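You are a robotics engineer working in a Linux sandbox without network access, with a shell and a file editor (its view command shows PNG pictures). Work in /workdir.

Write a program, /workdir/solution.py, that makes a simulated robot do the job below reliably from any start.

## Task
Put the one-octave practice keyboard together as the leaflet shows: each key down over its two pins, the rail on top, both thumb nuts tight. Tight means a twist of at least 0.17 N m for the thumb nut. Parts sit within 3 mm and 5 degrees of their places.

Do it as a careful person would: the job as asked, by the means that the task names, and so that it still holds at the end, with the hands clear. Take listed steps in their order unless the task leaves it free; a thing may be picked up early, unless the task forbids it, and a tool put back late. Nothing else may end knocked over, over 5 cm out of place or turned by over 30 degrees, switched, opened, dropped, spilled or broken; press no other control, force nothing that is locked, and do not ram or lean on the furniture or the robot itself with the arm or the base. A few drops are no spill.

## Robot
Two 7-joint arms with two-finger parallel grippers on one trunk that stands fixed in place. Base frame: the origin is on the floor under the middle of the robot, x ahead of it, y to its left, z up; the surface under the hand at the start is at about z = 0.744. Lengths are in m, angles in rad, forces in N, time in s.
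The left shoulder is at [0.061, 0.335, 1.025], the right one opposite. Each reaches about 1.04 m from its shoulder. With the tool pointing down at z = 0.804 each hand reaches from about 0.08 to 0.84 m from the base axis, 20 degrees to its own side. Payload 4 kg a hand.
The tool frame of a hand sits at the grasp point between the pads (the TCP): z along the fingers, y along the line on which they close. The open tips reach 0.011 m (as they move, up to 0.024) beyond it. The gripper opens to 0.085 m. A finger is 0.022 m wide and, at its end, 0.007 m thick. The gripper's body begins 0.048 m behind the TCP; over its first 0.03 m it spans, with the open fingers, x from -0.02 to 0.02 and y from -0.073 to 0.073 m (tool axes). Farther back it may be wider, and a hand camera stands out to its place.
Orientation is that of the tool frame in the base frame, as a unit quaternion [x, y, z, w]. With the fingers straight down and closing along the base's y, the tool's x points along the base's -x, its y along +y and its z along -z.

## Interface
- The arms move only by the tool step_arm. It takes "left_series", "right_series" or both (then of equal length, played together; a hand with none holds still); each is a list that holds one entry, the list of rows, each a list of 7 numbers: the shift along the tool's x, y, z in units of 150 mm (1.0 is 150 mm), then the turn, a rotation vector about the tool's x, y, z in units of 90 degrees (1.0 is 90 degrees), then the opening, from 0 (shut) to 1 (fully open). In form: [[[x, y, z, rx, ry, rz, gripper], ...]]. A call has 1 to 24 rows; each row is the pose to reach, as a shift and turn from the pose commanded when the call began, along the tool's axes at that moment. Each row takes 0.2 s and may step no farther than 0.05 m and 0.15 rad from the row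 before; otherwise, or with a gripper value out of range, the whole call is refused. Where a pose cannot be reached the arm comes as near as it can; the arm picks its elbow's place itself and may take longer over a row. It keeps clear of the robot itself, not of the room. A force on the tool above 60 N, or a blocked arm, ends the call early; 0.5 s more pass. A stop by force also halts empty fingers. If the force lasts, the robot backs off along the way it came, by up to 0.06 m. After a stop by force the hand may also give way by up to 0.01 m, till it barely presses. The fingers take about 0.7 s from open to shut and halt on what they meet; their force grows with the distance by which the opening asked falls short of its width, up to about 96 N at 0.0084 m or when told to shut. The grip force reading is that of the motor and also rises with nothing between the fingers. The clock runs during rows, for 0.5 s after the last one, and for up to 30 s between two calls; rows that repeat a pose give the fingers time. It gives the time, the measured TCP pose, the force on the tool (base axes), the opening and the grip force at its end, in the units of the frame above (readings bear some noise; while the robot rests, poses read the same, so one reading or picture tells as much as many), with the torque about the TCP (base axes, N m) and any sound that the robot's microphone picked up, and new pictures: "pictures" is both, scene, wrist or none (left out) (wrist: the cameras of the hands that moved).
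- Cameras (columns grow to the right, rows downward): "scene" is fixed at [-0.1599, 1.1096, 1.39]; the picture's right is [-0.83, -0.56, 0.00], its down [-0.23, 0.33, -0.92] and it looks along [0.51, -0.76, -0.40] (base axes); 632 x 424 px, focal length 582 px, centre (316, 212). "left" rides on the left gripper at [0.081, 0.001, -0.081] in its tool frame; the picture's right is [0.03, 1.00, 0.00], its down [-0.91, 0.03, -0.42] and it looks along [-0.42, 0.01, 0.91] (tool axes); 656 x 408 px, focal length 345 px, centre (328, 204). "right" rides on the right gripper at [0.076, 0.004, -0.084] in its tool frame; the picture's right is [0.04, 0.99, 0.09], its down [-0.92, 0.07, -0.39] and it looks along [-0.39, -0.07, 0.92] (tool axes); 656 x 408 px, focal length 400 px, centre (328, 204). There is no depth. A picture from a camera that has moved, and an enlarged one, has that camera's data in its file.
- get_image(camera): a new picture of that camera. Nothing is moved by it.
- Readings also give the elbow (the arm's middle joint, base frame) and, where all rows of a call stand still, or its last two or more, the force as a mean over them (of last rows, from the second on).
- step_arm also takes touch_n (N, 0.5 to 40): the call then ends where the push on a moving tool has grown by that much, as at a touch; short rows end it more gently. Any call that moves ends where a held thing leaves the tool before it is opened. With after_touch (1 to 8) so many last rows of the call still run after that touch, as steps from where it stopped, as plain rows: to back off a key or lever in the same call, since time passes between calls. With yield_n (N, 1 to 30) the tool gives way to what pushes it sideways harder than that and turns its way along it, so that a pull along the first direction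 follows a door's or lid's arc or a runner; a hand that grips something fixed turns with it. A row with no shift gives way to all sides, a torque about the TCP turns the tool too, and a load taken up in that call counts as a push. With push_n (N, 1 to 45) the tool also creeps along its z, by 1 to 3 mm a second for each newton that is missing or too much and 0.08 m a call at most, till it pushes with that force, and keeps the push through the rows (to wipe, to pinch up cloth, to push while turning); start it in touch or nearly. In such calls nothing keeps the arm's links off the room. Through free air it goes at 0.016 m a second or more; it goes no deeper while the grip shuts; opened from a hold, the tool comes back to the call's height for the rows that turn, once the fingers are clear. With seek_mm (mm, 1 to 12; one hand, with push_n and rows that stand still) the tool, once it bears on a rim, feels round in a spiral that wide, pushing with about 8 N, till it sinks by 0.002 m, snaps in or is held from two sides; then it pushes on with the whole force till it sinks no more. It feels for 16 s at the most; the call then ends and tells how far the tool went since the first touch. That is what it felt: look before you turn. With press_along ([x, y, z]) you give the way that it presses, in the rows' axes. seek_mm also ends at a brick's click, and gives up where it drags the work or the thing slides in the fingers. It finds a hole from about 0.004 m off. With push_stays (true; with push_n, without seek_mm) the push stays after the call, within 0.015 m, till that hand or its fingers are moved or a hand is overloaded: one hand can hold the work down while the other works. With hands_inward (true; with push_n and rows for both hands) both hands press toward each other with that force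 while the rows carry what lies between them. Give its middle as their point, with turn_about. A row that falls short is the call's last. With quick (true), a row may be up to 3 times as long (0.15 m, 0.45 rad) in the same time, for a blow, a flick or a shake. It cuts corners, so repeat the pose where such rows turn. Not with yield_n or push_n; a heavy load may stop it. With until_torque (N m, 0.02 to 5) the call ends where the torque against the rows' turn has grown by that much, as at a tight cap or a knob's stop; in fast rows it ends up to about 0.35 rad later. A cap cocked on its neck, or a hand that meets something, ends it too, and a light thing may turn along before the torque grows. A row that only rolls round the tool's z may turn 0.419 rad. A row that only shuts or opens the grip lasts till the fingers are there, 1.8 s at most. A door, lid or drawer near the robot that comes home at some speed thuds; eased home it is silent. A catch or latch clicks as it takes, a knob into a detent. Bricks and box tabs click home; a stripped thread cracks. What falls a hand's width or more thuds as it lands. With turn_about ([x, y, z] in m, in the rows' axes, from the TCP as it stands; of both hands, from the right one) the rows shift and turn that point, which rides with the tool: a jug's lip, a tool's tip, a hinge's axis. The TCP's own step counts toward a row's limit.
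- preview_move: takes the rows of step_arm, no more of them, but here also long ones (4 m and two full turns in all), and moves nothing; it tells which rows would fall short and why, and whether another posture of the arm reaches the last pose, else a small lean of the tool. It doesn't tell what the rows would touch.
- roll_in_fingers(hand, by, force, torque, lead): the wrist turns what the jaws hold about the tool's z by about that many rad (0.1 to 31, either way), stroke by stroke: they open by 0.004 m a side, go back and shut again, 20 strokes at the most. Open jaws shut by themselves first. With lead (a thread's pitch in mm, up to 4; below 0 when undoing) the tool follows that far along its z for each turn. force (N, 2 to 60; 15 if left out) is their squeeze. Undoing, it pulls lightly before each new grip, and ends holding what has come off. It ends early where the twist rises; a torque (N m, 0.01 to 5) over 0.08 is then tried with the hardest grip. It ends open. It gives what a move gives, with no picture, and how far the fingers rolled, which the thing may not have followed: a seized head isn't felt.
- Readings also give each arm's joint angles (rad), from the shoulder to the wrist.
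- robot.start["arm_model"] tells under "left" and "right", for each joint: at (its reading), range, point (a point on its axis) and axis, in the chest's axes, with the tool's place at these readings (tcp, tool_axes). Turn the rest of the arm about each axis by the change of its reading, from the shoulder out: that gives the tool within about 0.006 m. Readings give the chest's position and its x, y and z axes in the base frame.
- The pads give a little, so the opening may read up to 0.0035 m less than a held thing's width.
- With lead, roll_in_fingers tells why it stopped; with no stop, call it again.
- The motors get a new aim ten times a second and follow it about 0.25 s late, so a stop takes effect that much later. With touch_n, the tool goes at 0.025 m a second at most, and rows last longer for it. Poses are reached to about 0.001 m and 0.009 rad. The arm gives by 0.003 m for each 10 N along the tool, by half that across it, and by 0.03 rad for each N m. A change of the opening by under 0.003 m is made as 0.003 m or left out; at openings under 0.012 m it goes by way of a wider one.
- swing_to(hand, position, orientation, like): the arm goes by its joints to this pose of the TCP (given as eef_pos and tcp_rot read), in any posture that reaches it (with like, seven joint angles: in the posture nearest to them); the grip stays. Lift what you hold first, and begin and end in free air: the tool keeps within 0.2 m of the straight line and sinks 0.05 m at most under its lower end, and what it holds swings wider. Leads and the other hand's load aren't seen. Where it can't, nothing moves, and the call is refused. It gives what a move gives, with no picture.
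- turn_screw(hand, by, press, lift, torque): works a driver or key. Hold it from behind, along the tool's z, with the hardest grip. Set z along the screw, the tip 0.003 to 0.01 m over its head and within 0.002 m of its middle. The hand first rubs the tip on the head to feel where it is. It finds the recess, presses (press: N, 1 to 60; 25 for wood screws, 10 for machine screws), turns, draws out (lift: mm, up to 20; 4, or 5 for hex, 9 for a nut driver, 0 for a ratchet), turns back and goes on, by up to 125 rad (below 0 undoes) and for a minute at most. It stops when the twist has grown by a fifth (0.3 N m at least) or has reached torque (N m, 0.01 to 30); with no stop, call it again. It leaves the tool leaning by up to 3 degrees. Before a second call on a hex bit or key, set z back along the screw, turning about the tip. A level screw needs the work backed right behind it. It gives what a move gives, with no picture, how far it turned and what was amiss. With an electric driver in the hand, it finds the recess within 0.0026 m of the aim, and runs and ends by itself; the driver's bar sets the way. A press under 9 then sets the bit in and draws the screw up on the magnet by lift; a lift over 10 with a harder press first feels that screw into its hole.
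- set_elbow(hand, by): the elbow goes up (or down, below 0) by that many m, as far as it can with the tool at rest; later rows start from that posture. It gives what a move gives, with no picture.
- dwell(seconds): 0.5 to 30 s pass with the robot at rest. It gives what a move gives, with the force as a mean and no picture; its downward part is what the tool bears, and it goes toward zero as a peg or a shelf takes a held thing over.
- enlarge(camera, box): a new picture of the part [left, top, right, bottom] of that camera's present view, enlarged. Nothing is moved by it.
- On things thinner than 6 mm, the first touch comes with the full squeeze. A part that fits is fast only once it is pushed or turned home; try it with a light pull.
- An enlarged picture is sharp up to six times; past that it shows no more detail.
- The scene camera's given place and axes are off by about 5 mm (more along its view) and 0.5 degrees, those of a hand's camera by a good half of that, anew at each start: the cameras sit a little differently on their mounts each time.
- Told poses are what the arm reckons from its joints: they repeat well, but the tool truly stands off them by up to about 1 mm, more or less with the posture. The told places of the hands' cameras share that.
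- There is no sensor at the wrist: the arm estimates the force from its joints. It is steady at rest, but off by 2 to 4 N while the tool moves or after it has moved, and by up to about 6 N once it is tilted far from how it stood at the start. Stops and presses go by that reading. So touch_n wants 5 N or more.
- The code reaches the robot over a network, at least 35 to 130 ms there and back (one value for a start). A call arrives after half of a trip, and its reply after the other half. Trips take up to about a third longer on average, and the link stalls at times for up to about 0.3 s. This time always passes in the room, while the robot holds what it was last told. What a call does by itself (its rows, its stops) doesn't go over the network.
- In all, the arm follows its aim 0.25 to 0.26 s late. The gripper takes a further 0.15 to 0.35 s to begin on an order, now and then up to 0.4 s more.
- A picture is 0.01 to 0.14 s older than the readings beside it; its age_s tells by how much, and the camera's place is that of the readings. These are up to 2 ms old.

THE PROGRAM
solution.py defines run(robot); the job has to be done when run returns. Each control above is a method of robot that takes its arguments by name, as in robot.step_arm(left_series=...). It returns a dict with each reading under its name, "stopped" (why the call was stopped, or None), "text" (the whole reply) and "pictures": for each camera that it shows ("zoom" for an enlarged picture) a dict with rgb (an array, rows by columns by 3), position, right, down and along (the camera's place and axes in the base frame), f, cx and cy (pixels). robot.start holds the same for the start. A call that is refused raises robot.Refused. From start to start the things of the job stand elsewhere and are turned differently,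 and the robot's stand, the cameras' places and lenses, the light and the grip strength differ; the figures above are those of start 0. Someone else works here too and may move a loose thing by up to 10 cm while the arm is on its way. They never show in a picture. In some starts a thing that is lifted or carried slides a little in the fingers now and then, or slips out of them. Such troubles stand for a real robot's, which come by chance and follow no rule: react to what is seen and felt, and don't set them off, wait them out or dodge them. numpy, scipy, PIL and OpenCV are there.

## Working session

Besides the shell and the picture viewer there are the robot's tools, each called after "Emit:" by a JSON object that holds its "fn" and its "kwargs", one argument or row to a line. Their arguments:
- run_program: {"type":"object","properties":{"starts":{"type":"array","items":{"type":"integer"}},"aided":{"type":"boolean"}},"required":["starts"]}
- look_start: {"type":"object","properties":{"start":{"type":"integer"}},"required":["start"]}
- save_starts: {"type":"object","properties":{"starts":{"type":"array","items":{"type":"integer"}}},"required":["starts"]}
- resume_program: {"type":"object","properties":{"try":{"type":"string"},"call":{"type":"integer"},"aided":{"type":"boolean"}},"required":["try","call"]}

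Start 0 reads:
time_s: 0.0
left_eef_pos: [0.4471, 0.1079, 1.0775]
left_tcp_rot: [0.0, 1.0, 0.0, 0.0]
left_contact_force: [0.0, 0.0, 0.0]
left_ft_torque: [0.0, 0.0, 0.0]
left_finger_gap: 0.0851
left_finger_force: 0.1
left_joint angles: [0.201, 0.365, -0.476, 1.351, 0.166, 1.466, 2.473]
left_elbow: [0.2051, 0.307, 1.419]
right_eef_pos: [0.4182, -0.1918, 1.0695]
right_tcp_rot: [-0.001, 1.0, 0.0, 0.0]
right_contact_force: [0.0, 0.0, 0.0]
right_ft_torque: [0.0, 0.0, 0.0]
right_finger_gap: 0.0851
right_finger_force: 0.0
right_joint angles: [-0.367, 0.309, -0.984, 1.56, 0.26, 1.412, 2.506]
right_elbow: [0.172, -0.3821, 1.4269]
chest position: [0.0001, 0.0, 1.0249]
chest axes: [[1.0, 0.0, 0.0], [0.0, 1.0, 0.0], [0.0, 0.0, 1.0]]
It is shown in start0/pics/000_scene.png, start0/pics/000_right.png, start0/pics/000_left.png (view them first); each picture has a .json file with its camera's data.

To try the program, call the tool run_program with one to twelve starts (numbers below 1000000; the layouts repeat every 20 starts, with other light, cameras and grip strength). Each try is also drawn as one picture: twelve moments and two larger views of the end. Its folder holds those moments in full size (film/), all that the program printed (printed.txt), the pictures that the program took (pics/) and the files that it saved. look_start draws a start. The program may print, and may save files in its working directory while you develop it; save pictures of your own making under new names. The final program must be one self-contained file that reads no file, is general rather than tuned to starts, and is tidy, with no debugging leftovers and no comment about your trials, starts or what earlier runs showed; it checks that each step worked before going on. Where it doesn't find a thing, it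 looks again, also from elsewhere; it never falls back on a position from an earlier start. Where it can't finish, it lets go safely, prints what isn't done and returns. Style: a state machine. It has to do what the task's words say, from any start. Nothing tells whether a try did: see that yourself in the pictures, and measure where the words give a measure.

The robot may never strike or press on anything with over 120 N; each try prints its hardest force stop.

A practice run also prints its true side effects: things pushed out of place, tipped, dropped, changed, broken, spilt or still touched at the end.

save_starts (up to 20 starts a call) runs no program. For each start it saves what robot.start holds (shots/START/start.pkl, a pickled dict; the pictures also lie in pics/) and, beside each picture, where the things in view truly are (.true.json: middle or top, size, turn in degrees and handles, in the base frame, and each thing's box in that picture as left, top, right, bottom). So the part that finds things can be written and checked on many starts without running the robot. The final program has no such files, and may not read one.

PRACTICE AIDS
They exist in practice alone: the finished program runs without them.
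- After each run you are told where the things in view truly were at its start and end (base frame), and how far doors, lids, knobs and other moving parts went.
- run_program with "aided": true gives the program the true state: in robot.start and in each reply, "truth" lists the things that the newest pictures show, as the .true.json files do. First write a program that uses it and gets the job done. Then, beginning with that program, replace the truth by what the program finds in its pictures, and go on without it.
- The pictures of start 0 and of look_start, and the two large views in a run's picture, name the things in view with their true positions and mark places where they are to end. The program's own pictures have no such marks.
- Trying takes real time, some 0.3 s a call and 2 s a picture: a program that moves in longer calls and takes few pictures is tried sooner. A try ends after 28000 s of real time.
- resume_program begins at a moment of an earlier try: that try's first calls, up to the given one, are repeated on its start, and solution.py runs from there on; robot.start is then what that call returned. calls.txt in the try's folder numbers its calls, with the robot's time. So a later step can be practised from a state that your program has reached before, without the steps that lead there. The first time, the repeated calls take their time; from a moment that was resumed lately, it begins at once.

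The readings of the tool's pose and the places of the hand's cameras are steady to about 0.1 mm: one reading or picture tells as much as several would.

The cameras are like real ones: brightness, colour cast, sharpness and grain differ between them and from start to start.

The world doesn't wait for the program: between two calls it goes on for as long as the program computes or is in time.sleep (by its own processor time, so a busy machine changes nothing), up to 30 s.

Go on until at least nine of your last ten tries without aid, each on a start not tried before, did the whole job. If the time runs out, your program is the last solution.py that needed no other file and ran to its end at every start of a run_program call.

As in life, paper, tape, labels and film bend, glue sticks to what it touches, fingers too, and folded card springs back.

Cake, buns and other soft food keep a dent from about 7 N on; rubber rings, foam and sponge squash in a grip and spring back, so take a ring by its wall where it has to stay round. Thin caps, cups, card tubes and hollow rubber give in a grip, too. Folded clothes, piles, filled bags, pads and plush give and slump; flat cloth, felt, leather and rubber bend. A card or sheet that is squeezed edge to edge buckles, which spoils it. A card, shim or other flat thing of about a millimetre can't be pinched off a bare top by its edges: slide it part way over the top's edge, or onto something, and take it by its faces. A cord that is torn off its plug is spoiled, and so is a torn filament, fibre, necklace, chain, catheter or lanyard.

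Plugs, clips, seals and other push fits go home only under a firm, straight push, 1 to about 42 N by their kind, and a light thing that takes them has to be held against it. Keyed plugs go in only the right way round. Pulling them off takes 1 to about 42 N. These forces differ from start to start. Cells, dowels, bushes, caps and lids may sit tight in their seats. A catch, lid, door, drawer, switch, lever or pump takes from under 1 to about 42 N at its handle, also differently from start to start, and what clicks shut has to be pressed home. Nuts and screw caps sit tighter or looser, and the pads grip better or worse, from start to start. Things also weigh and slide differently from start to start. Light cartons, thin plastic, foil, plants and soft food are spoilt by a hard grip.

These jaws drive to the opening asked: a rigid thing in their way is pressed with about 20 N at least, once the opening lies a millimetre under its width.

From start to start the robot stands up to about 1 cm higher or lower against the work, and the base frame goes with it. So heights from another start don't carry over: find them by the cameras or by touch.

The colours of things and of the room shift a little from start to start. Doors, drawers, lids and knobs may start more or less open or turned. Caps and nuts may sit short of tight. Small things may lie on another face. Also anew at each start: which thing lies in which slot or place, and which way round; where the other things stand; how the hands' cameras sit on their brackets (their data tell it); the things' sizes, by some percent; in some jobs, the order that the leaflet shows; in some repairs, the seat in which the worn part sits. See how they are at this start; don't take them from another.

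```bash
cd /workdir; ls -laR . | head -50; cat start0/pics/*.json; nproc; python3 -V
```

```text
.:
total 16
drwxr-xr-x  4 agent agent 4096 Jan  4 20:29 .
drwxr-xr-x 22 root  root  4096 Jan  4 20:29 ..
drwxr-xr-x  2 agent agent 4096 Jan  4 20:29 pics
drwxr-xr-x  3 agent agent 4096 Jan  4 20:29 start0

./pics:
total 8
drwxr-xr-x 2 agent agent 4096 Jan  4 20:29 .
drwxr-xr-x 4 agent agent 4096 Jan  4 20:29 ..

./start0:
total 12
drwxr-xr-x 3 agent agent 4096 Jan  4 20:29 .
drwxr-xr-x 4 agent agent 4096 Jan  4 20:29 ..
drwxr-xr-x 2 agent agent 4096 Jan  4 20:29 pics

./start0/pics:
total 1232
drwxr-xr-x 2 agent agent   4096 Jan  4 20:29 .
drwxr-xr-x 3 agent agent   4096 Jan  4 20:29 ..
-rw-r--r-- 1 agent agent    199 Jan  1  1970 000_left.json
-rw-r--r-- 1 agent agent 383752 Jan  1  1970 000_left.png
-rw-r--r-- 1 agent agent    201 Jan  1  1970 000_right.json
-rw-r--r-- 1 agent agent 362825 Jan  1  1970 000_right.png
-rw-r--r-- 1 agent agent    195 Jan  1  1970 000_scene.json
-rw-r--r-- 1 agent agent 489466 Jan  1  1970 000_scene.png
{"position": [0.3668, 0.1095, 1.1579], "right": [-0.0301, 0.9996, -0.0011], "down": [0.9058, 0.0278, 0.4229], "along": [0.4227, 0.0118, -0.9062], "f": 344.8, "cx": 328.0, "cy": 204.0, "age_s": 0.042}{"position": [0.3419, -0.1892, 1.1529], "right": [-0.0446, 0.9947, -0.0922], "down": [0.9181, 0.0772, 0.3888], "along": [0.3939, -0.0674, -0.9167], "f": 400.0, "cx": 328.0, "cy": 204.0, "age_s": 0.027}{"position": [-0.1599, 1.1096, 1.39], "right": [-0.8278, -0.561, 0.0], "down": [-0.225, 0.3319, -0.9161], "along": [0.5139, -0.7583, -0.401], "f": 582.5, "cx": 316.0, "cy": 212.0, "age_s": 0.091}2
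Python 3.13.15
```

View /workdir/start0/pics/000_scene.png

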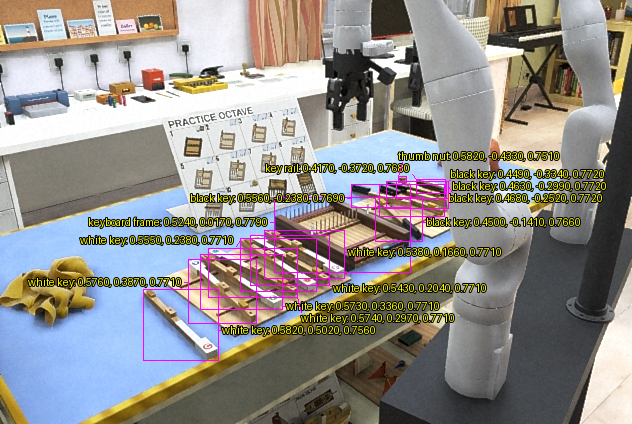

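View /workdir/start0/pics/000_right.png

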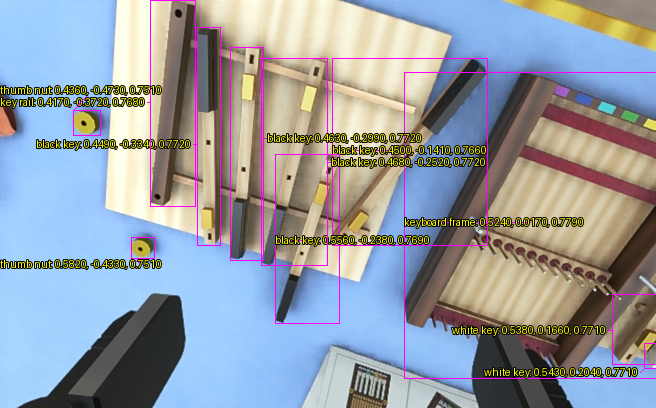

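View /workdir/start0/pics/000_left.png

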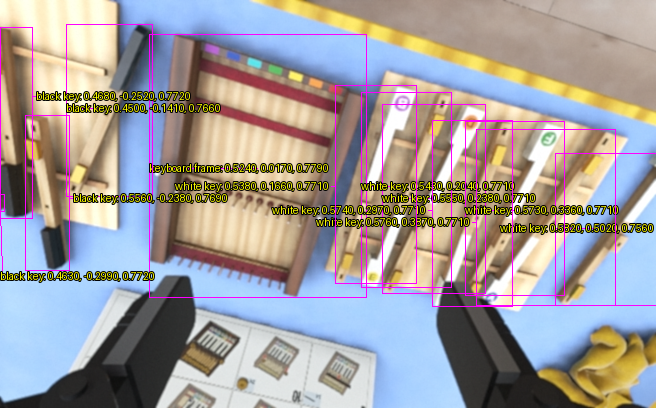

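Emit:
{"fn": "save_starts", "kwargs": {
  "starts": [0,1,2,3,4,5,6,7,8,9,10,11,12,13,14,15,16,17,18,19]
}}

```text
shots/0: start.pkl, pics/000_scene.true.json, pics/000_right.true.json, pics/000_left.true.json
shots/1: start.pkl, pics/000_scene.true.json, pics/000_right.true.json, pics/000_left.true.json
shots/2: start.pkl, pics/000_scene.true.json, pics/000_right.true.json, pics/000_left.true.json
shots/3: start.pkl, pics/000_scene.true.json, pics/000_right.true.json, pics/000_left.true.json
shots/4: start.pkl, pics/000_scene.true.json, pics/000_right.true.json, pics/000_left.true.json
shots/5: start.pkl, pics/000_scene.true.json, pics/000_right.true.json, pics/000_left.true.json
shots/6: start.pkl, pics/000_scene.true.json, pics/000_right.true.json, pics/000_left.true.json
shots/7: start.pkl, pics/000_scene.true.json, pics/000_right.true.json, pics/000_left.true.json
shots/8: start.pkl, pics/000_scene.true.json, pics/000_right.true.json, pics/000_left.true.json
shots/9: start.pkl, pics/000_scene.true.json, pics/000_right.true.json, pics/000_left.true.json
shots/10: start.pkl, pics/000_scene.true.json, pics/000_right.true.json, pics/000_left.true.json
shots/11: start.pkl, pics/000_scene.true.json, pics/000_right.true.json, pics/000_left.true.json
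shots/12: start.pkl, pics/000_scene.true.json, pics/000_right.true.json, pics/000_left.true.json
shots/13: start.pkl, pics/000_scene.true.json, pics/000_right.true.json, pics/000_left.true.json
shots/14: start.pkl, pics/000_scene.true.json, pics/000_right.true.json, pics/000_left.true.json
shots/15: start.pkl, pics/000_scene.true.json, pics/000_right.true.json, pics/000_left.true.json
shots/16: start.pkl, pics/000_scene.true.json, pics/000_right.true.json, pics/000_left.true.json
shots/17: start.pkl, pics/000_scene.true.json, pics/000_right.true.json, pics/000_left.true.json
shots/18: start.pkl, pics/000_scene.true.json, pics/000_right.true.json, pics/000_left.true.json
shots/19: start.pkl, pics/000_scene.true.json, pics/000_right.true.json, pics/000_left.true.json
```

Emit:
{"fn": "look_start", "kwargs": {
  "start": 1
}}

```text
time_s: 0.0
left_eef_pos: [0.5147, 0.1755, 0.9997]
left_tcp_rot: [-0.001, 1.0, 0.0, 0.0]
left_contact_force: [0.0, 0.0, 0.0]
left_ft_torque: [0.0, 0.0, 0.0]
left_finger_gap: 0.0851
left_finger_force: 0.1
left_joint angles: [-0.197, 0.602, -0.908, 1.414, 0.475, 1.353, 2.416]
left_elbow: [0.2881, 0.3842, 1.3741]
right_eef_pos: [0.4918, -0.2323, 0.9965]
right_tcp_rot: [0.0, 1.0, 0.0, 0.001]
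right_contact_force: [0.0, 0.0, 0.0]
right_ft_torque: [0.0, 0.0, 0.0]
right_finger_gap: 0.0851
right_finger_force: 0.2
right_joint angles: [-0.485, 0.648, -1.211, 1.55, 0.614, 1.372, 2.36]
right_elbow: [0.276, -0.4539, 1.364]
chest position: [-0.0, 0.0002, 1.0248]
chest axes: [[1.0, 0.0003, 0.0], [-0.0003, 1.0, 0.0], [0.0, 0.0, 1.0]]
pictures: runs/002_start1/pics/000_scene.png, runs/002_start1/pics/000_right.png, runs/002_start1/pics/000_left.png
```

```bash
cd /workdir; ls -R shots/0 runs; python3 -c "
import pickle,json
d=pickle.load(open('shots/0/start.pkl','rb'))
for k,v in d.items():
    if k=='pictures':
        for c,p in v.items():
            print(c,{a:(b.shape if a=='rgb' else b) for a,b in p.items()})
    else: print(repr(k),':',v)
"; for c in scene left right; do echo; cat shots/0/pics/000_$c.true.json; done; pip list 2>/dev/null
```

```text
runs:
002_start1

runs/002_start1:
pics

runs/002_start1/pics:
000_left.json
000_left.png
000_right.json
000_right.png
000_scene.json
000_scene.png

shots/0:
pics
start.pkl

shots/0/pics:
000_left.json
000_left.png
000_left.true.json
000_right.json
000_right.png
000_right.true.json
000_scene.json
000_scene.png
000_scene.true.json
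'stopped' : None
'text' : time_s: 0.0
left_eef_pos: [0.4471, 0.1079, 1.0775]
left_tcp_rot: [0.0, 1.0, 0.0, 0.0]
left_contact_force: [0.0, 0.0, 0.0]
left_ft_torque: [0.0, 0.0, 0.0]
left_finger_gap: 0.0851
left_finger_force: 0.1
left_joint angles: [0.201, 0.365, -0.476, 1.351, 0.166, 1.466, 2.473]
left_elbow: [0.2051, 0.307, 1.419]
right_eef_pos: [0.4182, -0.1918, 1.0695]
right_tcp_rot: [-0.001, 1.0, 0.0, 0.0]
right_contact_force: [0.0, 0.0, 0.0]
right_ft_torque: [0.0, 0.0, 0.0]
right_finger_gap: 0.0851
right_finger_force: 0.0
right_joint angles: [-0.367, 0.309, -0.984, 1.56, 0.26, 1.412, 2.506]
right_elbow: [0.172, -0.3821, 1.4269]
chest position: [0.0001, 0.0, 1.0249]
chest axes: [[1.0, 0.0, 0.0], [0.0, 1.0, 0.0], [0.0, 0.0, 1.0]]
'time_s' : 0.0
'left_eef_pos' : [0.4471, 0.1079, 1.0775]
'left_tcp_rot' : [0.0, 1.0, 0.0, 0.0]
'left_contact_force' : [0.0, 0.0, 0.0]
'left_ft_torque' : [0.0, 0.0, 0.0]
'left_finger_gap' : 0.0851
'left_finger_force' : 0.1
'left_joint angles' : [0.201, 0.365, -0.476, 1.351, 0.166, 1.466, 2.473]
'left_elbow' : [0.2051, 0.307, 1.419]
'right_eef_pos' : [0.4182, -0.1918, 1.0695]
'right_tcp_rot' : [-0.001, 1.0, 0.0, 0.0]
'right_contact_force' : [0.0, 0.0, 0.0]
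'right_ft_torque' : [0.0, 0.0, 0.0]
'right_finger_gap' : 0.0851
'right_finger_force' : 0.0
'right_joint angles' : [-0.367, 0.309, -0.984, 1.56, 0.26, 1.412, 2.506]
'right_elbow' : [0.172, -0.3821, 1.4269]
'chest position' : [0.0001, 0.0, 1.0249]
'chest axes' : [[1.0, 0.0, 0.0], [0.0, 1.0, 0.0], [0.0, 0.0, 1.0]]
scene {'position': array([-0.1599,  1.1096,  1.39  ]), 'right': array([-0.8278, -0.561 ,  0.    ]), 'down': array([-0.225 ,  0.3319, -0.9161]), 'along': array([ 0.5139, -0.7583, -0.401 ]), 'f': 582.5, 'cx': 316.0, 'cy': 212.0, 'age_s': 0.091, 'rgb': (424, 632, 3)}
right {'position': array([ 0.3419, -0.1892,  1.1529]), 'right': array([-0.0446,  0.9947, -0.0922]), 'down': array([0.9181, 0.0772, 0.3888]), 'along': array([ 0.3939, -0.0674, -0.9167]), 'f': 400.0, 'cx': 328.0, 'cy': 204.0, 'age_s': 0.027, 'rgb': (408, 656, 3)}
left {'position': array([0.3668, 0.1095, 1.1579]), 'right': array([-0.0301,  0.9996, -0.0011]), 'down': array([0.9058, 0.0278, 0.4229]), 'along': array([ 0.4227,  0.0118, -0.9062]), 'f': 344.8, 'cx': 328.0, 'cy': 204.0, 'age_s': 0.042, 'rgb': (408, 656, 3)}
'arm_model' : {'left': {'at': [0.20106, 0.36408, -0.4763, 1.35071, 0.16546, 1.46555, 2.47348], 'range': [[-3.05433, 3.05433], [-2.19911, 2.19911], [-3.05433, 3.05433], [0.03491, 2.53073], [-3.05433, 3.05433], [-2.04204, 2.04204], [-3.05433, 3.05433]], 'point': [[0.06, 0.33, -0.1284], [0.0611, 0.3353, 0.0], [0.1358, 0.3265, 0.1966], [0.2054, 0.3066, 0.3942], [0.3643, 0.1732, 0.3734], [0.4469, 0.1078, 0.3623], [0.4469, 0.1078, 0.1948]], 'axis': [[0.0, 0.0, -1.0], [0.1998, 0.9798, 0.0], [0.349, -0.0711, 0.9344], [0.5973, 0.7852, -0.1633], [0.7809, -0.6158, -0.1049], [0.6193, 0.7852, 0.0006], [0.0005, 0.0003, -1.0]], 'slides': [False, False, False, False, False, False, False], 'tcp': [0.447, 0.1078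, 0.0528], 'tool_axes': [[-1.0, -0.0003, -0.0005], [-0.0003, 1.0, 0.0003], [0.0005, 0.0003, -1.0]]}, 'right': {'at': [-0.36669, 0.30962, -0.98384, 1.55963, 0.25953, 1.4118, 2.50612], 'range': [[-3.05433, 3.05433], [-2.19911, 2.19911], [-3.05433, 3.05433], [0.03491, 2.53073], [-3.05433, 3.05433], [-2.04204, 2.04204], [-3.05433, 3.05433]], 'point': [[0.06, -0.33, -0.1284], [0.0581, -0.335, 0.0], [0.1156, -0.364, 0.2004], [0.172, -0.3818, 0.4024], [0.3341, -0.2544, 0.371], [0.4181, -0.1921, 0.3543], [0.418, -0.1919, 0.1868]], 'axis': [[0.0, 0.0, 1.0], [0.3586, 0.9335, 0.0], [-0.2845, 0.1093, -0.9524], [-0.5417, 0.8013, 0.2538], [-0.7941, -0.5869, 0.1581], [-0.5943, 0.8042, 0.0004], [0.0, -0.0005, 1.0]], 'slides': [False, False, False, False, False, False, False], 'tcp': [0.418, -0.1918, 0.0448], 'tool_axes': [[-1.0, -0.0009, 0.0], [-0.0009, 1.0, 0.0005], [0.0, 0.0005, -1.0]]}}

{"time_s": 0.0, "things": [{"name": "keyboard frame", "centre": [0.524, 0.017, 0.779], "size": [0.201, 0.28, 0.071], "yaw": -106.0, "tilt": 0, "foot_top_z": [0.744, 0.815], "box": [274, 197, 410, 272]}, {"name": "white key", "centre": [0.582, 0.502, 0.756], "size": [0.021, 0.264, 0.025], "yaw": -106.0, "tilt": 0, "foot_top_z": [0.744, 0.769], "box": [143, 289, 218, 360]}, {"name": "white key", "centre": [0.555, 0.238, 0.771], "size": [0.021, 0.264, 0.025], "yaw": -106.0, "tilt": 0, "foot_top_z": [0.759, 0.784], "box": [240, 238, 316, 291]}, {"name": "white key", "centre": [0.543, 0.204, 0.771], "size": [0.021, 0.264, 0.025], "yaw": 77.0, "tilt": 0, "foot_top_z": [0.759, 0.784], "box": [250, 235, 329, 285]}, {"name": "white key", "centre": [0.573, 0.336, 0.771], "size": [0.022, 0.264, 0.025], "yaw": -103.0, "tilt": 0, "foot_top_z": [0.759, 0.784], "box": [200, 254, 282, 309]}, {"name": "white key", "centre":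 [0.574, 0.297, 0.771], "size": [0.021, 0.264, 0.025], "yaw": 83.0, "tilt": 0, "foot_top_z": [0.759, 0.784], "box": [208, 248, 297, 297]}, {"name": "white key", "centre": [0.576, 0.387, 0.771], "size": [0.021, 0.264, 0.025], "yaw": 71.0, "tilt": 0, "foot_top_z": [0.759, 0.784], "box": [188, 259, 256, 323]}, {"name": "white key", "centre": [0.538, 0.166, 0.771], "size": [0.022, 0.264, 0.025], "yaw": -103.0, "tilt": 0, "foot_top_z": [0.759, 0.784], "box": [264, 230, 344, 278]}, {"name": "black key", "centre": [0.45, -0.141, 0.766], "size": [0.012, 0.219, 0.027], "yaw": -123.0, "tilt": 13, "foot_top_z": [0.744, 0.789], "box": [375, 197, 422, 241]}, {"name": "black key", "centre": [0.556, -0.238, 0.769], "size": [0.012, 0.219, 0.027], "yaw": 76.0, "tilt": 6, "foot_top_z": [0.744, 0.795], "box": [351, 184, 410, 207]}, {"name": "black key", "centre": [0.468, -0.252, 0.772], "size": [0.012, 0.219, 0.027], "yaw": 77.0, "tilt": 0, "foot_top_z": [0.759, 0.786], "box": [379, 184, 444, 216]}, {"name": "black key", "centre": [0.463, -0.299, 0.772], "size": [0.012, 0.219, 0.027], "yaw": 84.0, "tilt": 0, "foot_top_z": [0.759, 0.786], "box": [386, 181, 448, 208]}, {"name": "black key", "centre": [0.449, -0.334, 0.772], "size": [0.012, 0.219, 0.027], "yaw": -93.0, "tilt": 0, "foot_top_z": [0.759, 0.786], "box": [396, 181, 446, 198]}, {"name": "key rail", "centre": [0.417, -0.372, 0.768], "size": [0.201, 0.014, 0.017], "yaw": -13.0, "tilt": 0, "foot_top_z": [0.759, 0.776], "box": [416, 179, 445, 193]}, {"name": "thumb nut", "centre": [0.582, -0.433, 0.751], "size": [0.024, 0.024, 0.014], "yaw": 125.0, "tilt": 0, "foot_top_z": [0.744, 0.758], "box": [398, 176, 406, 182]}, {"name": "thumb nut", "centre": [0.436, -0.473, 0.751], "size": [0.024, 0.024, 0.014], "yaw": 134.0, "tilt": 0, "foot_top_z":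 [0.744, 0.758]}]}
{"time_s": 0.0, "things": [{"name": "keyboard frame", "centre": [0.524, 0.017, 0.779], "size": [0.201, 0.28, 0.071], "yaw": -106.0, "tilt": 0, "foot_top_z": [0.744, 0.815], "box": [149, 34, 366, 297]}, {"name": "white key", "centre": [0.582, 0.502, 0.756], "size": [0.021, 0.264, 0.025], "yaw": -106.0, "tilt": 0, "foot_top_z": [0.744, 0.769], "box": [555, 153, 656, 305]}, {"name": "white key", "centre": [0.555, 0.238, 0.771], "size": [0.021, 0.264, 0.025], "yaw": -106.0, "tilt": 0, "foot_top_z": [0.759, 0.784], "box": [382, 104, 485, 293]}, {"name": "white key", "centre": [0.543, 0.204, 0.771], "size": [0.021, 0.264, 0.025], "yaw": 77.0, "tilt": 0, "foot_top_z": [0.759, 0.784], "box": [361, 92, 451, 287]}, {"name": "white key", "centre": [0.573, 0.336, 0.771], "size": [0.022, 0.264, 0.025], "yaw": -103.0, "tilt": 0, "foot_top_z": [0.759, 0.784], "box": [465, 121, 564, 295]}, {"name": "white key", "centre": [0.574, 0.297, 0.771], "size": [0.021, 0.264, 0.025], "yaw": 83.0, "tilt": 0, "foot_top_z": [0.759, 0.784], "box": [432, 120, 512, 306]}, {"name": "white key", "centre": [0.576, 0.387, 0.771], "size": [0.021, 0.264, 0.025], "yaw": 71.0, "tilt": 0, "foot_top_z": [0.759, 0.784], "box": [476, 129, 615, 305]}, {"name": "white key", "centre": [0.538, 0.166, 0.771], "size": [0.022, 0.264, 0.025], "yaw": -103.0, "tilt": 0, "foot_top_z": [0.759, 0.784], "box": [335, 85, 416, 283]}, {"name": "black key", "centre": [0.45, -0.141, 0.766], "size": [0.012, 0.219, 0.027], "yaw": -123.0, "tilt": 13, "foot_top_z": [0.744, 0.789], "box": [66, 24, 152, 196]}, {"name": "black key", "centre": [0.556, -0.238, 0.769], "size": [0.012, 0.219, 0.027], "yaw": 76.0, "tilt": 6, "foot_top_z": [0.744, 0.795], "box": [25, 115, 69, 270]}, {"name": "black key", "centre": [0.468, -0.252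, 0.772], "size": [0.012, 0.219, 0.027], "yaw": 77.0, "tilt": 0, "foot_top_z": [0.759, 0.786], "box": [0, 27, 32, 218]}, {"name": "black key", "centre": [0.463, -0.299, 0.772], "size": [0.012, 0.219, 0.027], "yaw": 84.0, "tilt": 0, "foot_top_z": [0.759, 0.786], "box": [0, 194, 4, 211]}, {"name": "black key", "centre": [0.449, -0.334, 0.772], "size": [0.012, 0.219, 0.027], "yaw": -93.0, "tilt": 0, "foot_top_z": [0.759, 0.786]}, {"name": "key rail", "centre": [0.417, -0.372, 0.768], "size": [0.201, 0.014, 0.017], "yaw": -13.0, "tilt": 0, "foot_top_z": [0.759, 0.776]}, {"name": "thumb nut", "centre": [0.582, -0.433, 0.751], "size": [0.024, 0.024, 0.014], "yaw": 125.0, "tilt": 0, "foot_top_z": [0.744, 0.758]}, {"name": "thumb nut", "centre": [0.436, -0.473, 0.751], "size": [0.024, 0.024, 0.014], "yaw": 134.0, "tilt": 0, "foot_top_z": [0.744, 0.758]}]}
{"time_s": 0.0, "things": [{"name": "keyboard frame", "centre": [0.524, 0.017, 0.779], "size": [0.201, 0.28, 0.071], "yaw": -106.0, "tilt": 0, "foot_top_z": [0.744, 0.815], "box": [404, 72, 656, 378]}, {"name": "white key", "centre": [0.582, 0.502, 0.756], "size": [0.021, 0.264, 0.025], "yaw": -106.0, "tilt": 0, "foot_top_z": [0.744, 0.769]}, {"name": "white key", "centre": [0.555, 0.238, 0.771], "size": [0.021, 0.264, 0.025], "yaw": -106.0, "tilt": 0, "foot_top_z": [0.759, 0.784]}, {"name": "white key", "centre": [0.543, 0.204, 0.771], "size": [0.021, 0.264, 0.025], "yaw": 77.0, "tilt": 0, "foot_top_z": [0.759, 0.784], "box": [644, 343, 656, 368]}, {"name": "white key", "centre": [0.573, 0.336, 0.771], "size": [0.022, 0.264, 0.025], "yaw": -103.0, "tilt": 0, "foot_top_z": [0.759, 0.784]}, {"name": "white key", "centre": [0.574, 0.297, 0.771], "size": [0.021, 0.264, 0.025], "yaw": 83.0, "tilt": 0, "foot_top_z": [0.759, 0.784]},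 {"name": "white key", "centre": [0.576, 0.387, 0.771], "size": [0.021, 0.264, 0.025], "yaw": 71.0, "tilt": 0, "foot_top_z": [0.759, 0.784]}, {"name": "white key", "centre": [0.538, 0.166, 0.771], "size": [0.022, 0.264, 0.025], "yaw": -103.0, "tilt": 0, "foot_top_z": [0.759, 0.784], "box": [612, 294, 656, 364]}, {"name": "black key", "centre": [0.45, -0.141, 0.766], "size": [0.012, 0.219, 0.027], "yaw": -123.0, "tilt": 13, "foot_top_z": [0.744, 0.789], "box": [332, 58, 487, 245]}, {"name": "black key", "centre": [0.556, -0.238, 0.769], "size": [0.012, 0.219, 0.027], "yaw": 76.0, "tilt": 6, "foot_top_z": [0.744, 0.795], "box": [275, 154, 339, 323]}, {"name": "black key", "centre": [0.468, -0.252, 0.772], "size": [0.012, 0.219, 0.027], "yaw": 77.0, "tilt": 0, "foot_top_z": [0.759, 0.786], "box": [261, 58, 327, 265]}, {"name": "black key", "centre": [0.463, -0.299, 0.772], "size": [0.012, 0.219, 0.027], "yaw": 84.0, "tilt": 0, "foot_top_z": [0.759, 0.786], "box": [230, 47, 263, 260]}, {"name": "black key", "centre": [0.449, -0.334, 0.772], "size": [0.012, 0.219, 0.027], "yaw": -93.0, "tilt": 0, "foot_top_z": [0.759, 0.786], "box": [197, 27, 220, 245]}, {"name": "key rail", "centre": [0.417, -0.372, 0.768], "size": [0.201, 0.014, 0.017], "yaw": -13.0, "tilt": 0, "foot_top_z": [0.759, 0.776], "box": [150, 0, 195, 206]}, {"name": "thumb nut", "centre": [0.582, -0.433, 0.751], "size": [0.024, 0.024, 0.014], "yaw": 125.0, "tilt": 0, "foot_top_z": [0.744, 0.758], "box": [131, 237, 154, 258]}, {"name": "thumb nut", "centre": [0.436, -0.473, 0.751], "size": [0.024, 0.024, 0.014], "yaw": 134.0, "tilt": 0, "foot_top_z": [0.744, 0.758], "box": [73, 110, 100, 135]}]}
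```

View /workdir/runs/002_start1/pics/000_scene.png

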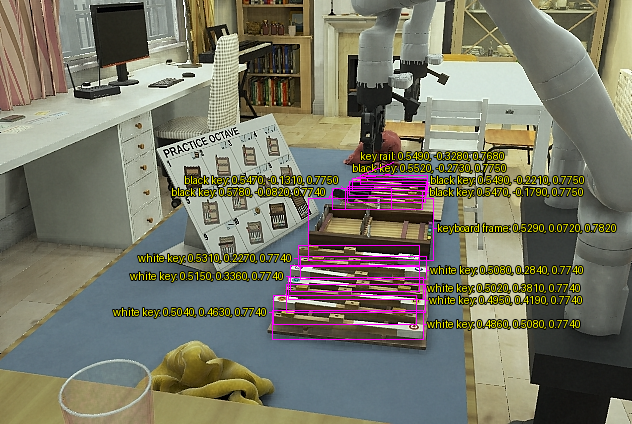

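View /workdir/runs/002_start1/pics/000_left.png

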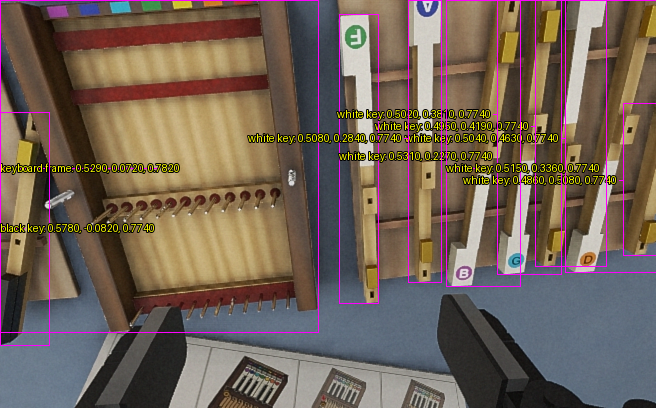

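```bash
cd /workdir; mkdir -p dev; cat > dev/mont.py <<'E'
import sys
from PIL import Image, ImageDraw
def mont(files,out,cols=2,scale=1.0,labels=None):
    ims=[Image.open(f).convert('RGB') if isinstance(f,str) else Image.fromarray(f) for f in files]
    w=max(i.width for i in ims);h=max(i.height for i in ims)
    w=int(w*scale);h=int(h*scale)
    rows=(len(ims)+cols-1)//cols
    M=Image.new('RGB',(w*cols,h*rows))
    for k,i in enumerate(ims):
        i=i.resize((int(i.width*scale),int(i.height*scale)),Image.LANCZOS)
        d=ImageDraw.Draw(i); d.text((3,3),labels[k] if labels else (files[k][-34:] if isinstance(files[k],str) else str(k)),fill=(255,0,255))
        M.paste(i,((k%cols)*w,(k//cols)*h))
    M.save(out)
if __name__=='__main__':
    mont(sys.argv[4:],sys.argv[1],int(sys.argv[2]),float(sys.argv[3]))
E
python3 - <<'E'
import sys;sys.path.insert(0,'dev')
from mont import mont
for k in range(4):
    fs=[]
    for s in range(k*5,k*5+5):
        fs+= [f'shots/{s}/pics/000_{c}.png' for c in ('scene','right','left')]
    mont(fs,f'pics/m{k}.png',3,0.85)
import json
for s in range(20):
    T={}
    for c in ('scene','right','left'):
        for t in json.load(open(f'shots/{s}/pics/000_{c}.true.json'))['things']:
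            T[(t['name'],tuple(t['centre']))]=t
    print('--',s,len(T))
    for n in ['keyboard frame','white key','black key','key rail','thumb nut']:
        ts=[t for t in T.values() if t['name']==n]
        if ts: print('  ',n[:5],ts[0]['size'],ts[0]['foot_top_z'][0],' '.join(f"({t['centre'][0]:.2f},{t['centre'][1]:.2f},{t['yaw']:.0f}"+(f",T{t['tilt']}" if t['tilt'] else '')+")" for t in ts))
    print([t['name'] for t in T.values() if t['name'] not in ['keyboard frame','white key','black key','key rail','thumb nut']] or '',end='')
E
```

```text
-- 0 16
   keybo [0.201, 0.28, 0.071] 0.744 (0.52,0.02,-106)
   white [0.021, 0.264, 0.025] 0.744 (0.58,0.50,-106) (0.56,0.24,-106) (0.54,0.20,77) (0.57,0.34,-103) (0.57,0.30,83) (0.58,0.39,71) (0.54,0.17,-103)
   black [0.012, 0.219, 0.027] 0.744 (0.45,-0.14,-123,T13) (0.56,-0.24,76,T6) (0.47,-0.25,77) (0.46,-0.30,84) (0.45,-0.33,-93)
   key r [0.201, 0.014, 0.017] 0.759 (0.42,-0.37,-13)
   thumb [0.024, 0.024, 0.014] 0.744 (0.58,-0.43,125) (0.44,-0.47,134)
-- 1 16
   keybo [0.204, 0.284, 0.072] 0.746 (0.53,0.07,-86)
   white [0.022, 0.269, 0.025] 0.762 (0.49,0.51,-84) (0.50,0.46,92) (0.49,0.42,-84) (0.53,0.23,-85) (0.50,0.38,94) (0.51,0.28,-84) (0.52,0.34,90)
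   black [0.012, 0.223, 0.027] 0.748 (0.58,-0.08,72,T7) (0.55,-0.13,86) (0.55,-0.18,93) (0.55,-0.22,93) (0.55,-0.27,-88)
   key r [0.204, 0.015, 0.018] 0.754 (0.55,-0.33,16,T3)
   thumb [0.024, 0.024, 0.015] 0.754 (0.65,-0.36,61) (0.58,-0.40,165)
-- 2 16
   keybo [0.202, 0.281, 0.072] 0.746 (0.52,0.03,-88)
   white [0.022, 0.266, 0.025] 0.746 (0.55,0.52,99) (0.43,0.27,94) (0.48,0.19,-85) (0.47,0.23,-92) (0.47,0.37,-86) (0.47,0.41,-89) (0.47,0.32,-92)
   black [0.012, 0.22, 0.027] 0.744 (0.47,-0.10,97,T108) (0.50,-0.18,97) (0.52,-0.35,-75) (0.51,-0.25,-85) (0.52,-0.31,100)
   key r [0.202, 0.014, 0.017] 0.753 (0.53,-0.21,9,T3)
   thumb [0.024, 0.024, 0.014] 0.753 (0.38,-0.42,14) (0.63,-0.39,160)
-- 3 16
   keybo [0.199, 0.277, 0.071] 0.736 (0.43,0.10,-94)
   white [0.021, 0.262, 0.025] 0.736 (0.53,0.56,-94) (0.44,0.44,-89) (0.45,0.24,97) (0.45,0.29,-90) (0.44,0.48,95) (0.45,0.38,90) (0.45,0.33,90)
   black [0.012, 0.217, 0.027] 0.751 (0.46,-0.09,95) (0.46,-0.13,95) (0.46,-0.26,-80) (0.47,-0.21,95) (0.44,-0.31,112,T2)
   key r [0.199, 0.014, 0.017] 0.74 (0.37,-0.18,2,T6)
   thumb [0.024, 0.024, 0.014] 0.736 (0.38,-0.39,78) (0.54,-0.34,-99)
-- 4 16
   keybo [0.198, 0.276, 0.07] 0.733 (0.48,0.02,-96)
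   white [0.021, 0.261, 0.025] 0.748 (0.51,0.27,-97) (0.50,0.45,87) (0.46,0.15,-96) (0.51,0.36,-96) (0.49,0.23,-96) (0.51,0.40,-96) (0.49,0.32,84)
   black [0.012, 0.216, 0.027] 0.748 (0.47,-0.36,100) (0.48,-0.18,91) (0.41,-0.23,89,T3) (0.47,-0.27,85) (0.47,-0.32,92)
   key r [0.198, 0.014, 0.017] 0.74 (0.41,-0.14,-169,T3)
   thumb [0.024, 0.024, 0.014] 0.733 (0.66,-0.36,77) (0.57,-0.40,175)
-- 5 16
   keybo [0.194, 0.271, 0.069] 0.736 (0.48,0.18,-68)
   white [0.021, 0.256, 0.024] 0.736 (0.32,0.65,-90) (0.42,0.31,-60,T5) (0.43,0.43,107) (0.40,0.50,-78) (0.43,0.38,-78) (0.39,0.55,-78) (0.41,0.47,104)
   black [0.012, 0.212, 0.026] 0.736 (0.47,0.06,116,T90) (0.54,0.04,122,T4) (0.53,-0.04,106) (0.55,-0.10,103) (0.55,-0.14,109)
   key r [0.194, 0.014, 0.017] 0.751 (0.56,-0.19,-152)
   thumb [0.023, 0.023, 0.014] 0.736 (0.68,-0.32,-63) (0.61,-0.27,131)
-- 6 16
   keybo [0.195, 0.272, 0.069] 0.736 (0.47,0.14,-81)
   white [0.021, 0.257, 0.024] 0.751 (0.37,0.43,99) (0.36,0.54,108) (0.39,0.29,-81) (0.38,0.38,-84) (0.36,0.50,104) (0.37,0.47,103) (0.38,0.33,-78)
   black [0.012, 0.213, 0.026] 0.751 (0.49,-0.06,-72) (0.47,-0.10,102) (0.49,-0.14,113) (0.52,-0.17,110) (0.53,-0.22,107)
   key r [0.195, 0.014, 0.017] 0.751 (0.53,-0.27,18)
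   thumb [0.023, 0.023, 0.014] 0.736 (0.69,-0.22,-64) (0.57,-0.34,-162,T90)
-- 7 16
   keybo [0.198, 0.277, 0.07] 0.734 (0.53,0.09,-94)
   white [0.021, 0.262, 0.025] 0.734 (0.59,0.58,93) (0.55,0.28,-103) (0.56,0.36,81) (0.58,0.46,78) (0.56,0.32,-102) (0.54,0.23,73) (0.57,0.41,84)
   black [0.012, 0.217, 0.027] 0.749 (0.51,-0.08,-102) (0.50,-0.13,80) (0.47,-0.17,84) (0.47,-0.20,80) (0.44,-0.28,69)
   key r [0.198, 0.014, 0.017] 0.749 (0.47,-0.25,168)
   thumb [0.024, 0.024, 0.014] 0.734 (0.43,-0.39,-150)
['black key board']-- 8 16
   keybo [0.205, 0.286, 0.073] 0.737 (0.52,0.00,-74)
   white [0.022, 0.27, 0.026] 0.752 (0.48,0.29,96) (0.45,0.46,-83) (0.47,0.38,102) (0.50,0.21,-78) (0.48,0.33,-81) (0.51,0.25,-78) (0.47,0.43,-78)
   black [0.012, 0.224, 0.027] 0.752 (0.60,-0.15,-72) (0.60,-0.19,105) (0.61,-0.23,-73) (0.61,-0.28,-82) (0.64,-0.33,-84)
   key r [0.205, 0.015, 0.018] 0.752 (0.61,-0.38,-168)
   thumb [0.025, 0.025, 0.015] 0.737 (0.71,-0.47,29) (0.64,-0.43,79)
-- 9 16
   keybo [0.201, 0.281, 0.071] 0.747 (0.59,0.05,-74)
   white [0.022, 0.266, 0.025] 0.763 (0.59,0.22,-67) (0.51,0.39,-67) (0.53,0.35,114) (0.56,0.26,-75) (0.56,0.30,102) (0.50,0.43,108) (0.49,0.48,-72)
   black [0.012, 0.22, 0.027] 0.763 (0.64,-0.32,-85) (0.64,-0.15,102) (0.62,-0.20,-91) (0.66,-0.24,-84) (0.66,-0.28,94)
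   key r [0.201, 0.014, 0.017] 0.763 (0.59,-0.13,-165)
   thumb [0.024, 0.024, 0.014] 0.747 (0.63,-0.48,169) (0.72,-0.36,-39)
-- 10 16
   keybo [0.201, 0.281, 0.071] 0.741 (0.45,0.15,-84)
   white [0.022, 0.266, 0.025] 0.741 (0.42,0.59,-84) (0.41,0.41,98) (0.40,0.28,-84) (0.38,0.47,96) (0.37,0.52,108) (0.40,0.33,96) (0.39,0.37,-84)
   black [0.012, 0.22, 0.027] 0.756 (0.52,-0.04,-84) (0.53,-0.25,93) (0.52,-0.12,94) (0.52,-0.18,94) (0.54,-0.22,93)
   key r [0.201, 0.014, 0.017] 0.756 (0.50,-0.08,-180)
   thumb [0.024, 0.024, 0.014] 0.741 (0.68,-0.17,-100) (0.61,-0.29,-60)
-- 11 16
   keybo [0.206, 0.287, 0.073] 0.732 (0.41,0.11,-87)
   white [0.022, 0.271, 0.026] 0.748 (0.40,0.49,96) (0.40,0.35,93) (0.39,0.53,96) (0.39,0.31,-87) (0.39,0.43,-86) (0.41,0.39,96) (0.41,0.26,91)
   black [0.012, 0.225, 0.028] 0.748 (0.43,-0.07,-87) (0.42,-0.12,93) (0.42,-0.16,-90) (0.45,-0.19,92) (0.44,-0.23,-93)
   key r [0.206, 0.015, 0.018] 0.748 (0.41,-0.28,2)
   thumb [0.025, 0.025, 0.015] 0.732 (0.44,-0.43,-56) (0.53,-0.32,50)
-- 12 16
   keybo [0.195, 0.272, 0.069] 0.743 (0.51,0.11,-73)
   white [0.021, 0.257, 0.024] 0.742 (0.39,0.64,-14,T90) (0.43,0.39,97) (0.52,0.27,94,T3) (0.44,0.32,-82) (0.42,0.43,-81) (0.44,0.36,-83) (0.41,0.49,111)
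   black [0.012, 0.213, 0.026] 0.749 (0.55,-0.06,-108,T3) (0.65,-0.39,97) (0.57,-0.13,100) (0.58,-0.15,101) (0.60,-0.21,103)
   key r [0.195, 0.014, 0.017] 0.758 (0.57,-0.26,-176)
   thumb [0.023, 0.023, 0.014] 0.75 (0.53,-0.33,-57) (0.69,-0.33,-72)
-- 13 16
   keybo [0.206, 0.288, 0.073] 0.75 (0.57,0.09,-82)
   white [0.022, 0.272, 0.026] 0.75 (0.51,0.59,13,T90) (0.49,0.46,93) (0.51,0.35,97) (0.49,0.50,93) (0.50,0.30,95) (0.49,0.41,93) (0.50,0.27,-84)
   black [0.012, 0.226, 0.028] 0.766 (0.57,-0.04,104) (0.58,-0.11,92) (0.59,-0.27,104) (0.59,-0.19,105) (0.57,-0.24,104)
   key r [0.206, 0.015, 0.018] 0.766 (0.57,-0.14,-179)
   thumb [0.025, 0.025, 0.015] 0.75 (0.46,-0.41,23) (0.67,-0.36,36)
-- 14 16
   keybo [0.201, 0.281, 0.071] 0.739 (0.54,0.05,-82)
   white [0.022, 0.266, 0.025] 0.735 (0.43,0.54,91,T22) (0.45,0.46,-84) (0.50,0.21,88,T3) (0.49,0.41,98) (0.49,0.32,95) (0.48,0.36,-82) (0.50,0.28,93)
   black [0.012, 0.22, 0.027] 0.754 (0.60,-0.08,106) (0.62,-0.12,104) (0.60,-0.17,-74) (0.62,-0.20,112) (0.63,-0.30,-80)
   key r [0.201, 0.014, 0.017] 0.754 (0.62,-0.27,-172)
   thumb [0.024, 0.024, 0.014] 0.739 (0.88,-0.32,-77) (0.68,-0.34,77)
-- 15 16
   keybo [0.207, 0.289, 0.074] 0.73 (0.62,0.08,-105)
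   white [0.022, 0.273, 0.026] 0.746 (0.67,0.42,78) (0.63,0.23,78) (0.62,0.27,81) (0.67,0.45,-100) (0.69,0.51,81) (0.64,0.37,80) (0.65,0.33,75)
   black [0.012, 0.226, 0.028] 0.746 (0.60,-0.13,69) (0.51,-0.32,70) (0.57,-0.21,69) (0.57,-0.25,65) (0.53,-0.28,69)
   key r [0.207, 0.015, 0.018] 0.746 (0.59,-0.16,157)
   thumb [0.025, 0.025, 0.015] 0.73 (0.71,-0.09,-98) (0.52,-0.39,-72)
-- 16 16
   keybo [0.203, 0.284, 0.072] 0.743 (0.44,0.07,-80)
   white [0.022, 0.268, 0.025] 0.743 (0.34,0.59,-165,T2) (0.42,0.31,-84) (0.42,0.22,-85) (0.42,0.27,91) (0.38,0.45,105) (0.40,0.35,100) (0.40,0.41,-82)
   black [0.012, 0.222, 0.027] 0.759 (0.49,-0.11,95) (0.51,-0.15,97) (0.51,-0.20,103) (0.52,-0.24,97) (0.51,-0.28,94)
   key r [0.203, 0.015, 0.018] 0.759 (0.49,-0.34,-175)
   thumb [0.024, 0.024, 0.015] 0.751 (0.64,-0.31,-80) (0.55,-0.38,-55)
-- 17 16
   keybo [0.208, 0.29, 0.074] 0.744 (0.53,0.07,-97)
   white [0.022, 0.274, 0.026] 0.76 (0.63,0.50,-104) (0.57,0.37,-101) (0.56,0.32,79) (0.55,0.22,-92,T2) (0.55,0.28,79) (0.58,0.41,-101) (0.59,0.47,-106)
   black [0.012, 0.227, 0.028] 0.744 (0.56,-0.08,-99) (0.49,-0.14,86) (0.46,-0.19,72) (0.46,-0.24,79) (0.44,-0.28,74)
   key r [0.208, 0.015, 0.018] 0.76 (0.40,-0.33,162)
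   thumb [0.025, 0.025, 0.015] 0.744 (0.51,-0.45,114) (0.48,-0.39,-16)
-- 18 16
   keybo [0.206, 0.288, 0.073] 0.741 (0.50,0.05,-100)
   white [0.022, 0.272, 0.026] 0.74 (0.55,0.52,-77,T4) (0.51,0.40,-102) (0.47,0.21,75) (0.51,0.45,-98) (0.46,0.27,78) (0.50,0.36,80) (0.47,0.31,-98)
   black [0.012, 0.225, 0.028] 0.757 (0.45,-0.14,81) (0.51,-0.09,84) (0.41,-0.34,-94) (0.44,-0.25,92) (0.45,-0.31,87)
   key r [0.206, 0.015, 0.018] 0.757 (0.44,-0.21,5)
   thumb [0.025, 0.025, 0.015] 0.749 (0.45,-0.42,19)
['black key board']-- 19 16
   keybo [0.207, 0.288, 0.073] 0.731 (0.46,-0.06,-93)
   white [0.022, 0.273, 0.026] 0.747 (0.47,0.25,-95) (0.45,0.15,-101) (0.45,0.12,-98) (0.48,0.30,-98) (0.47,0.21,82) (0.48,0.34,-98) (0.57,0.38,-109,T7)
   black [0.012, 0.226, 0.028] 0.747 (0.45,-0.21,-94) (0.46,-0.26,90) (0.43,-0.30,80) (0.44,-0.35,88) (0.45,-0.38,91)
   key r [0.207, 0.015, 0.018] 0.747 (0.42,-0.43,178)
   thumb [0.025, 0.025, 0.015] 0.731 (0.33,-0.55,-103) (0.53,-0.47,-4)
```

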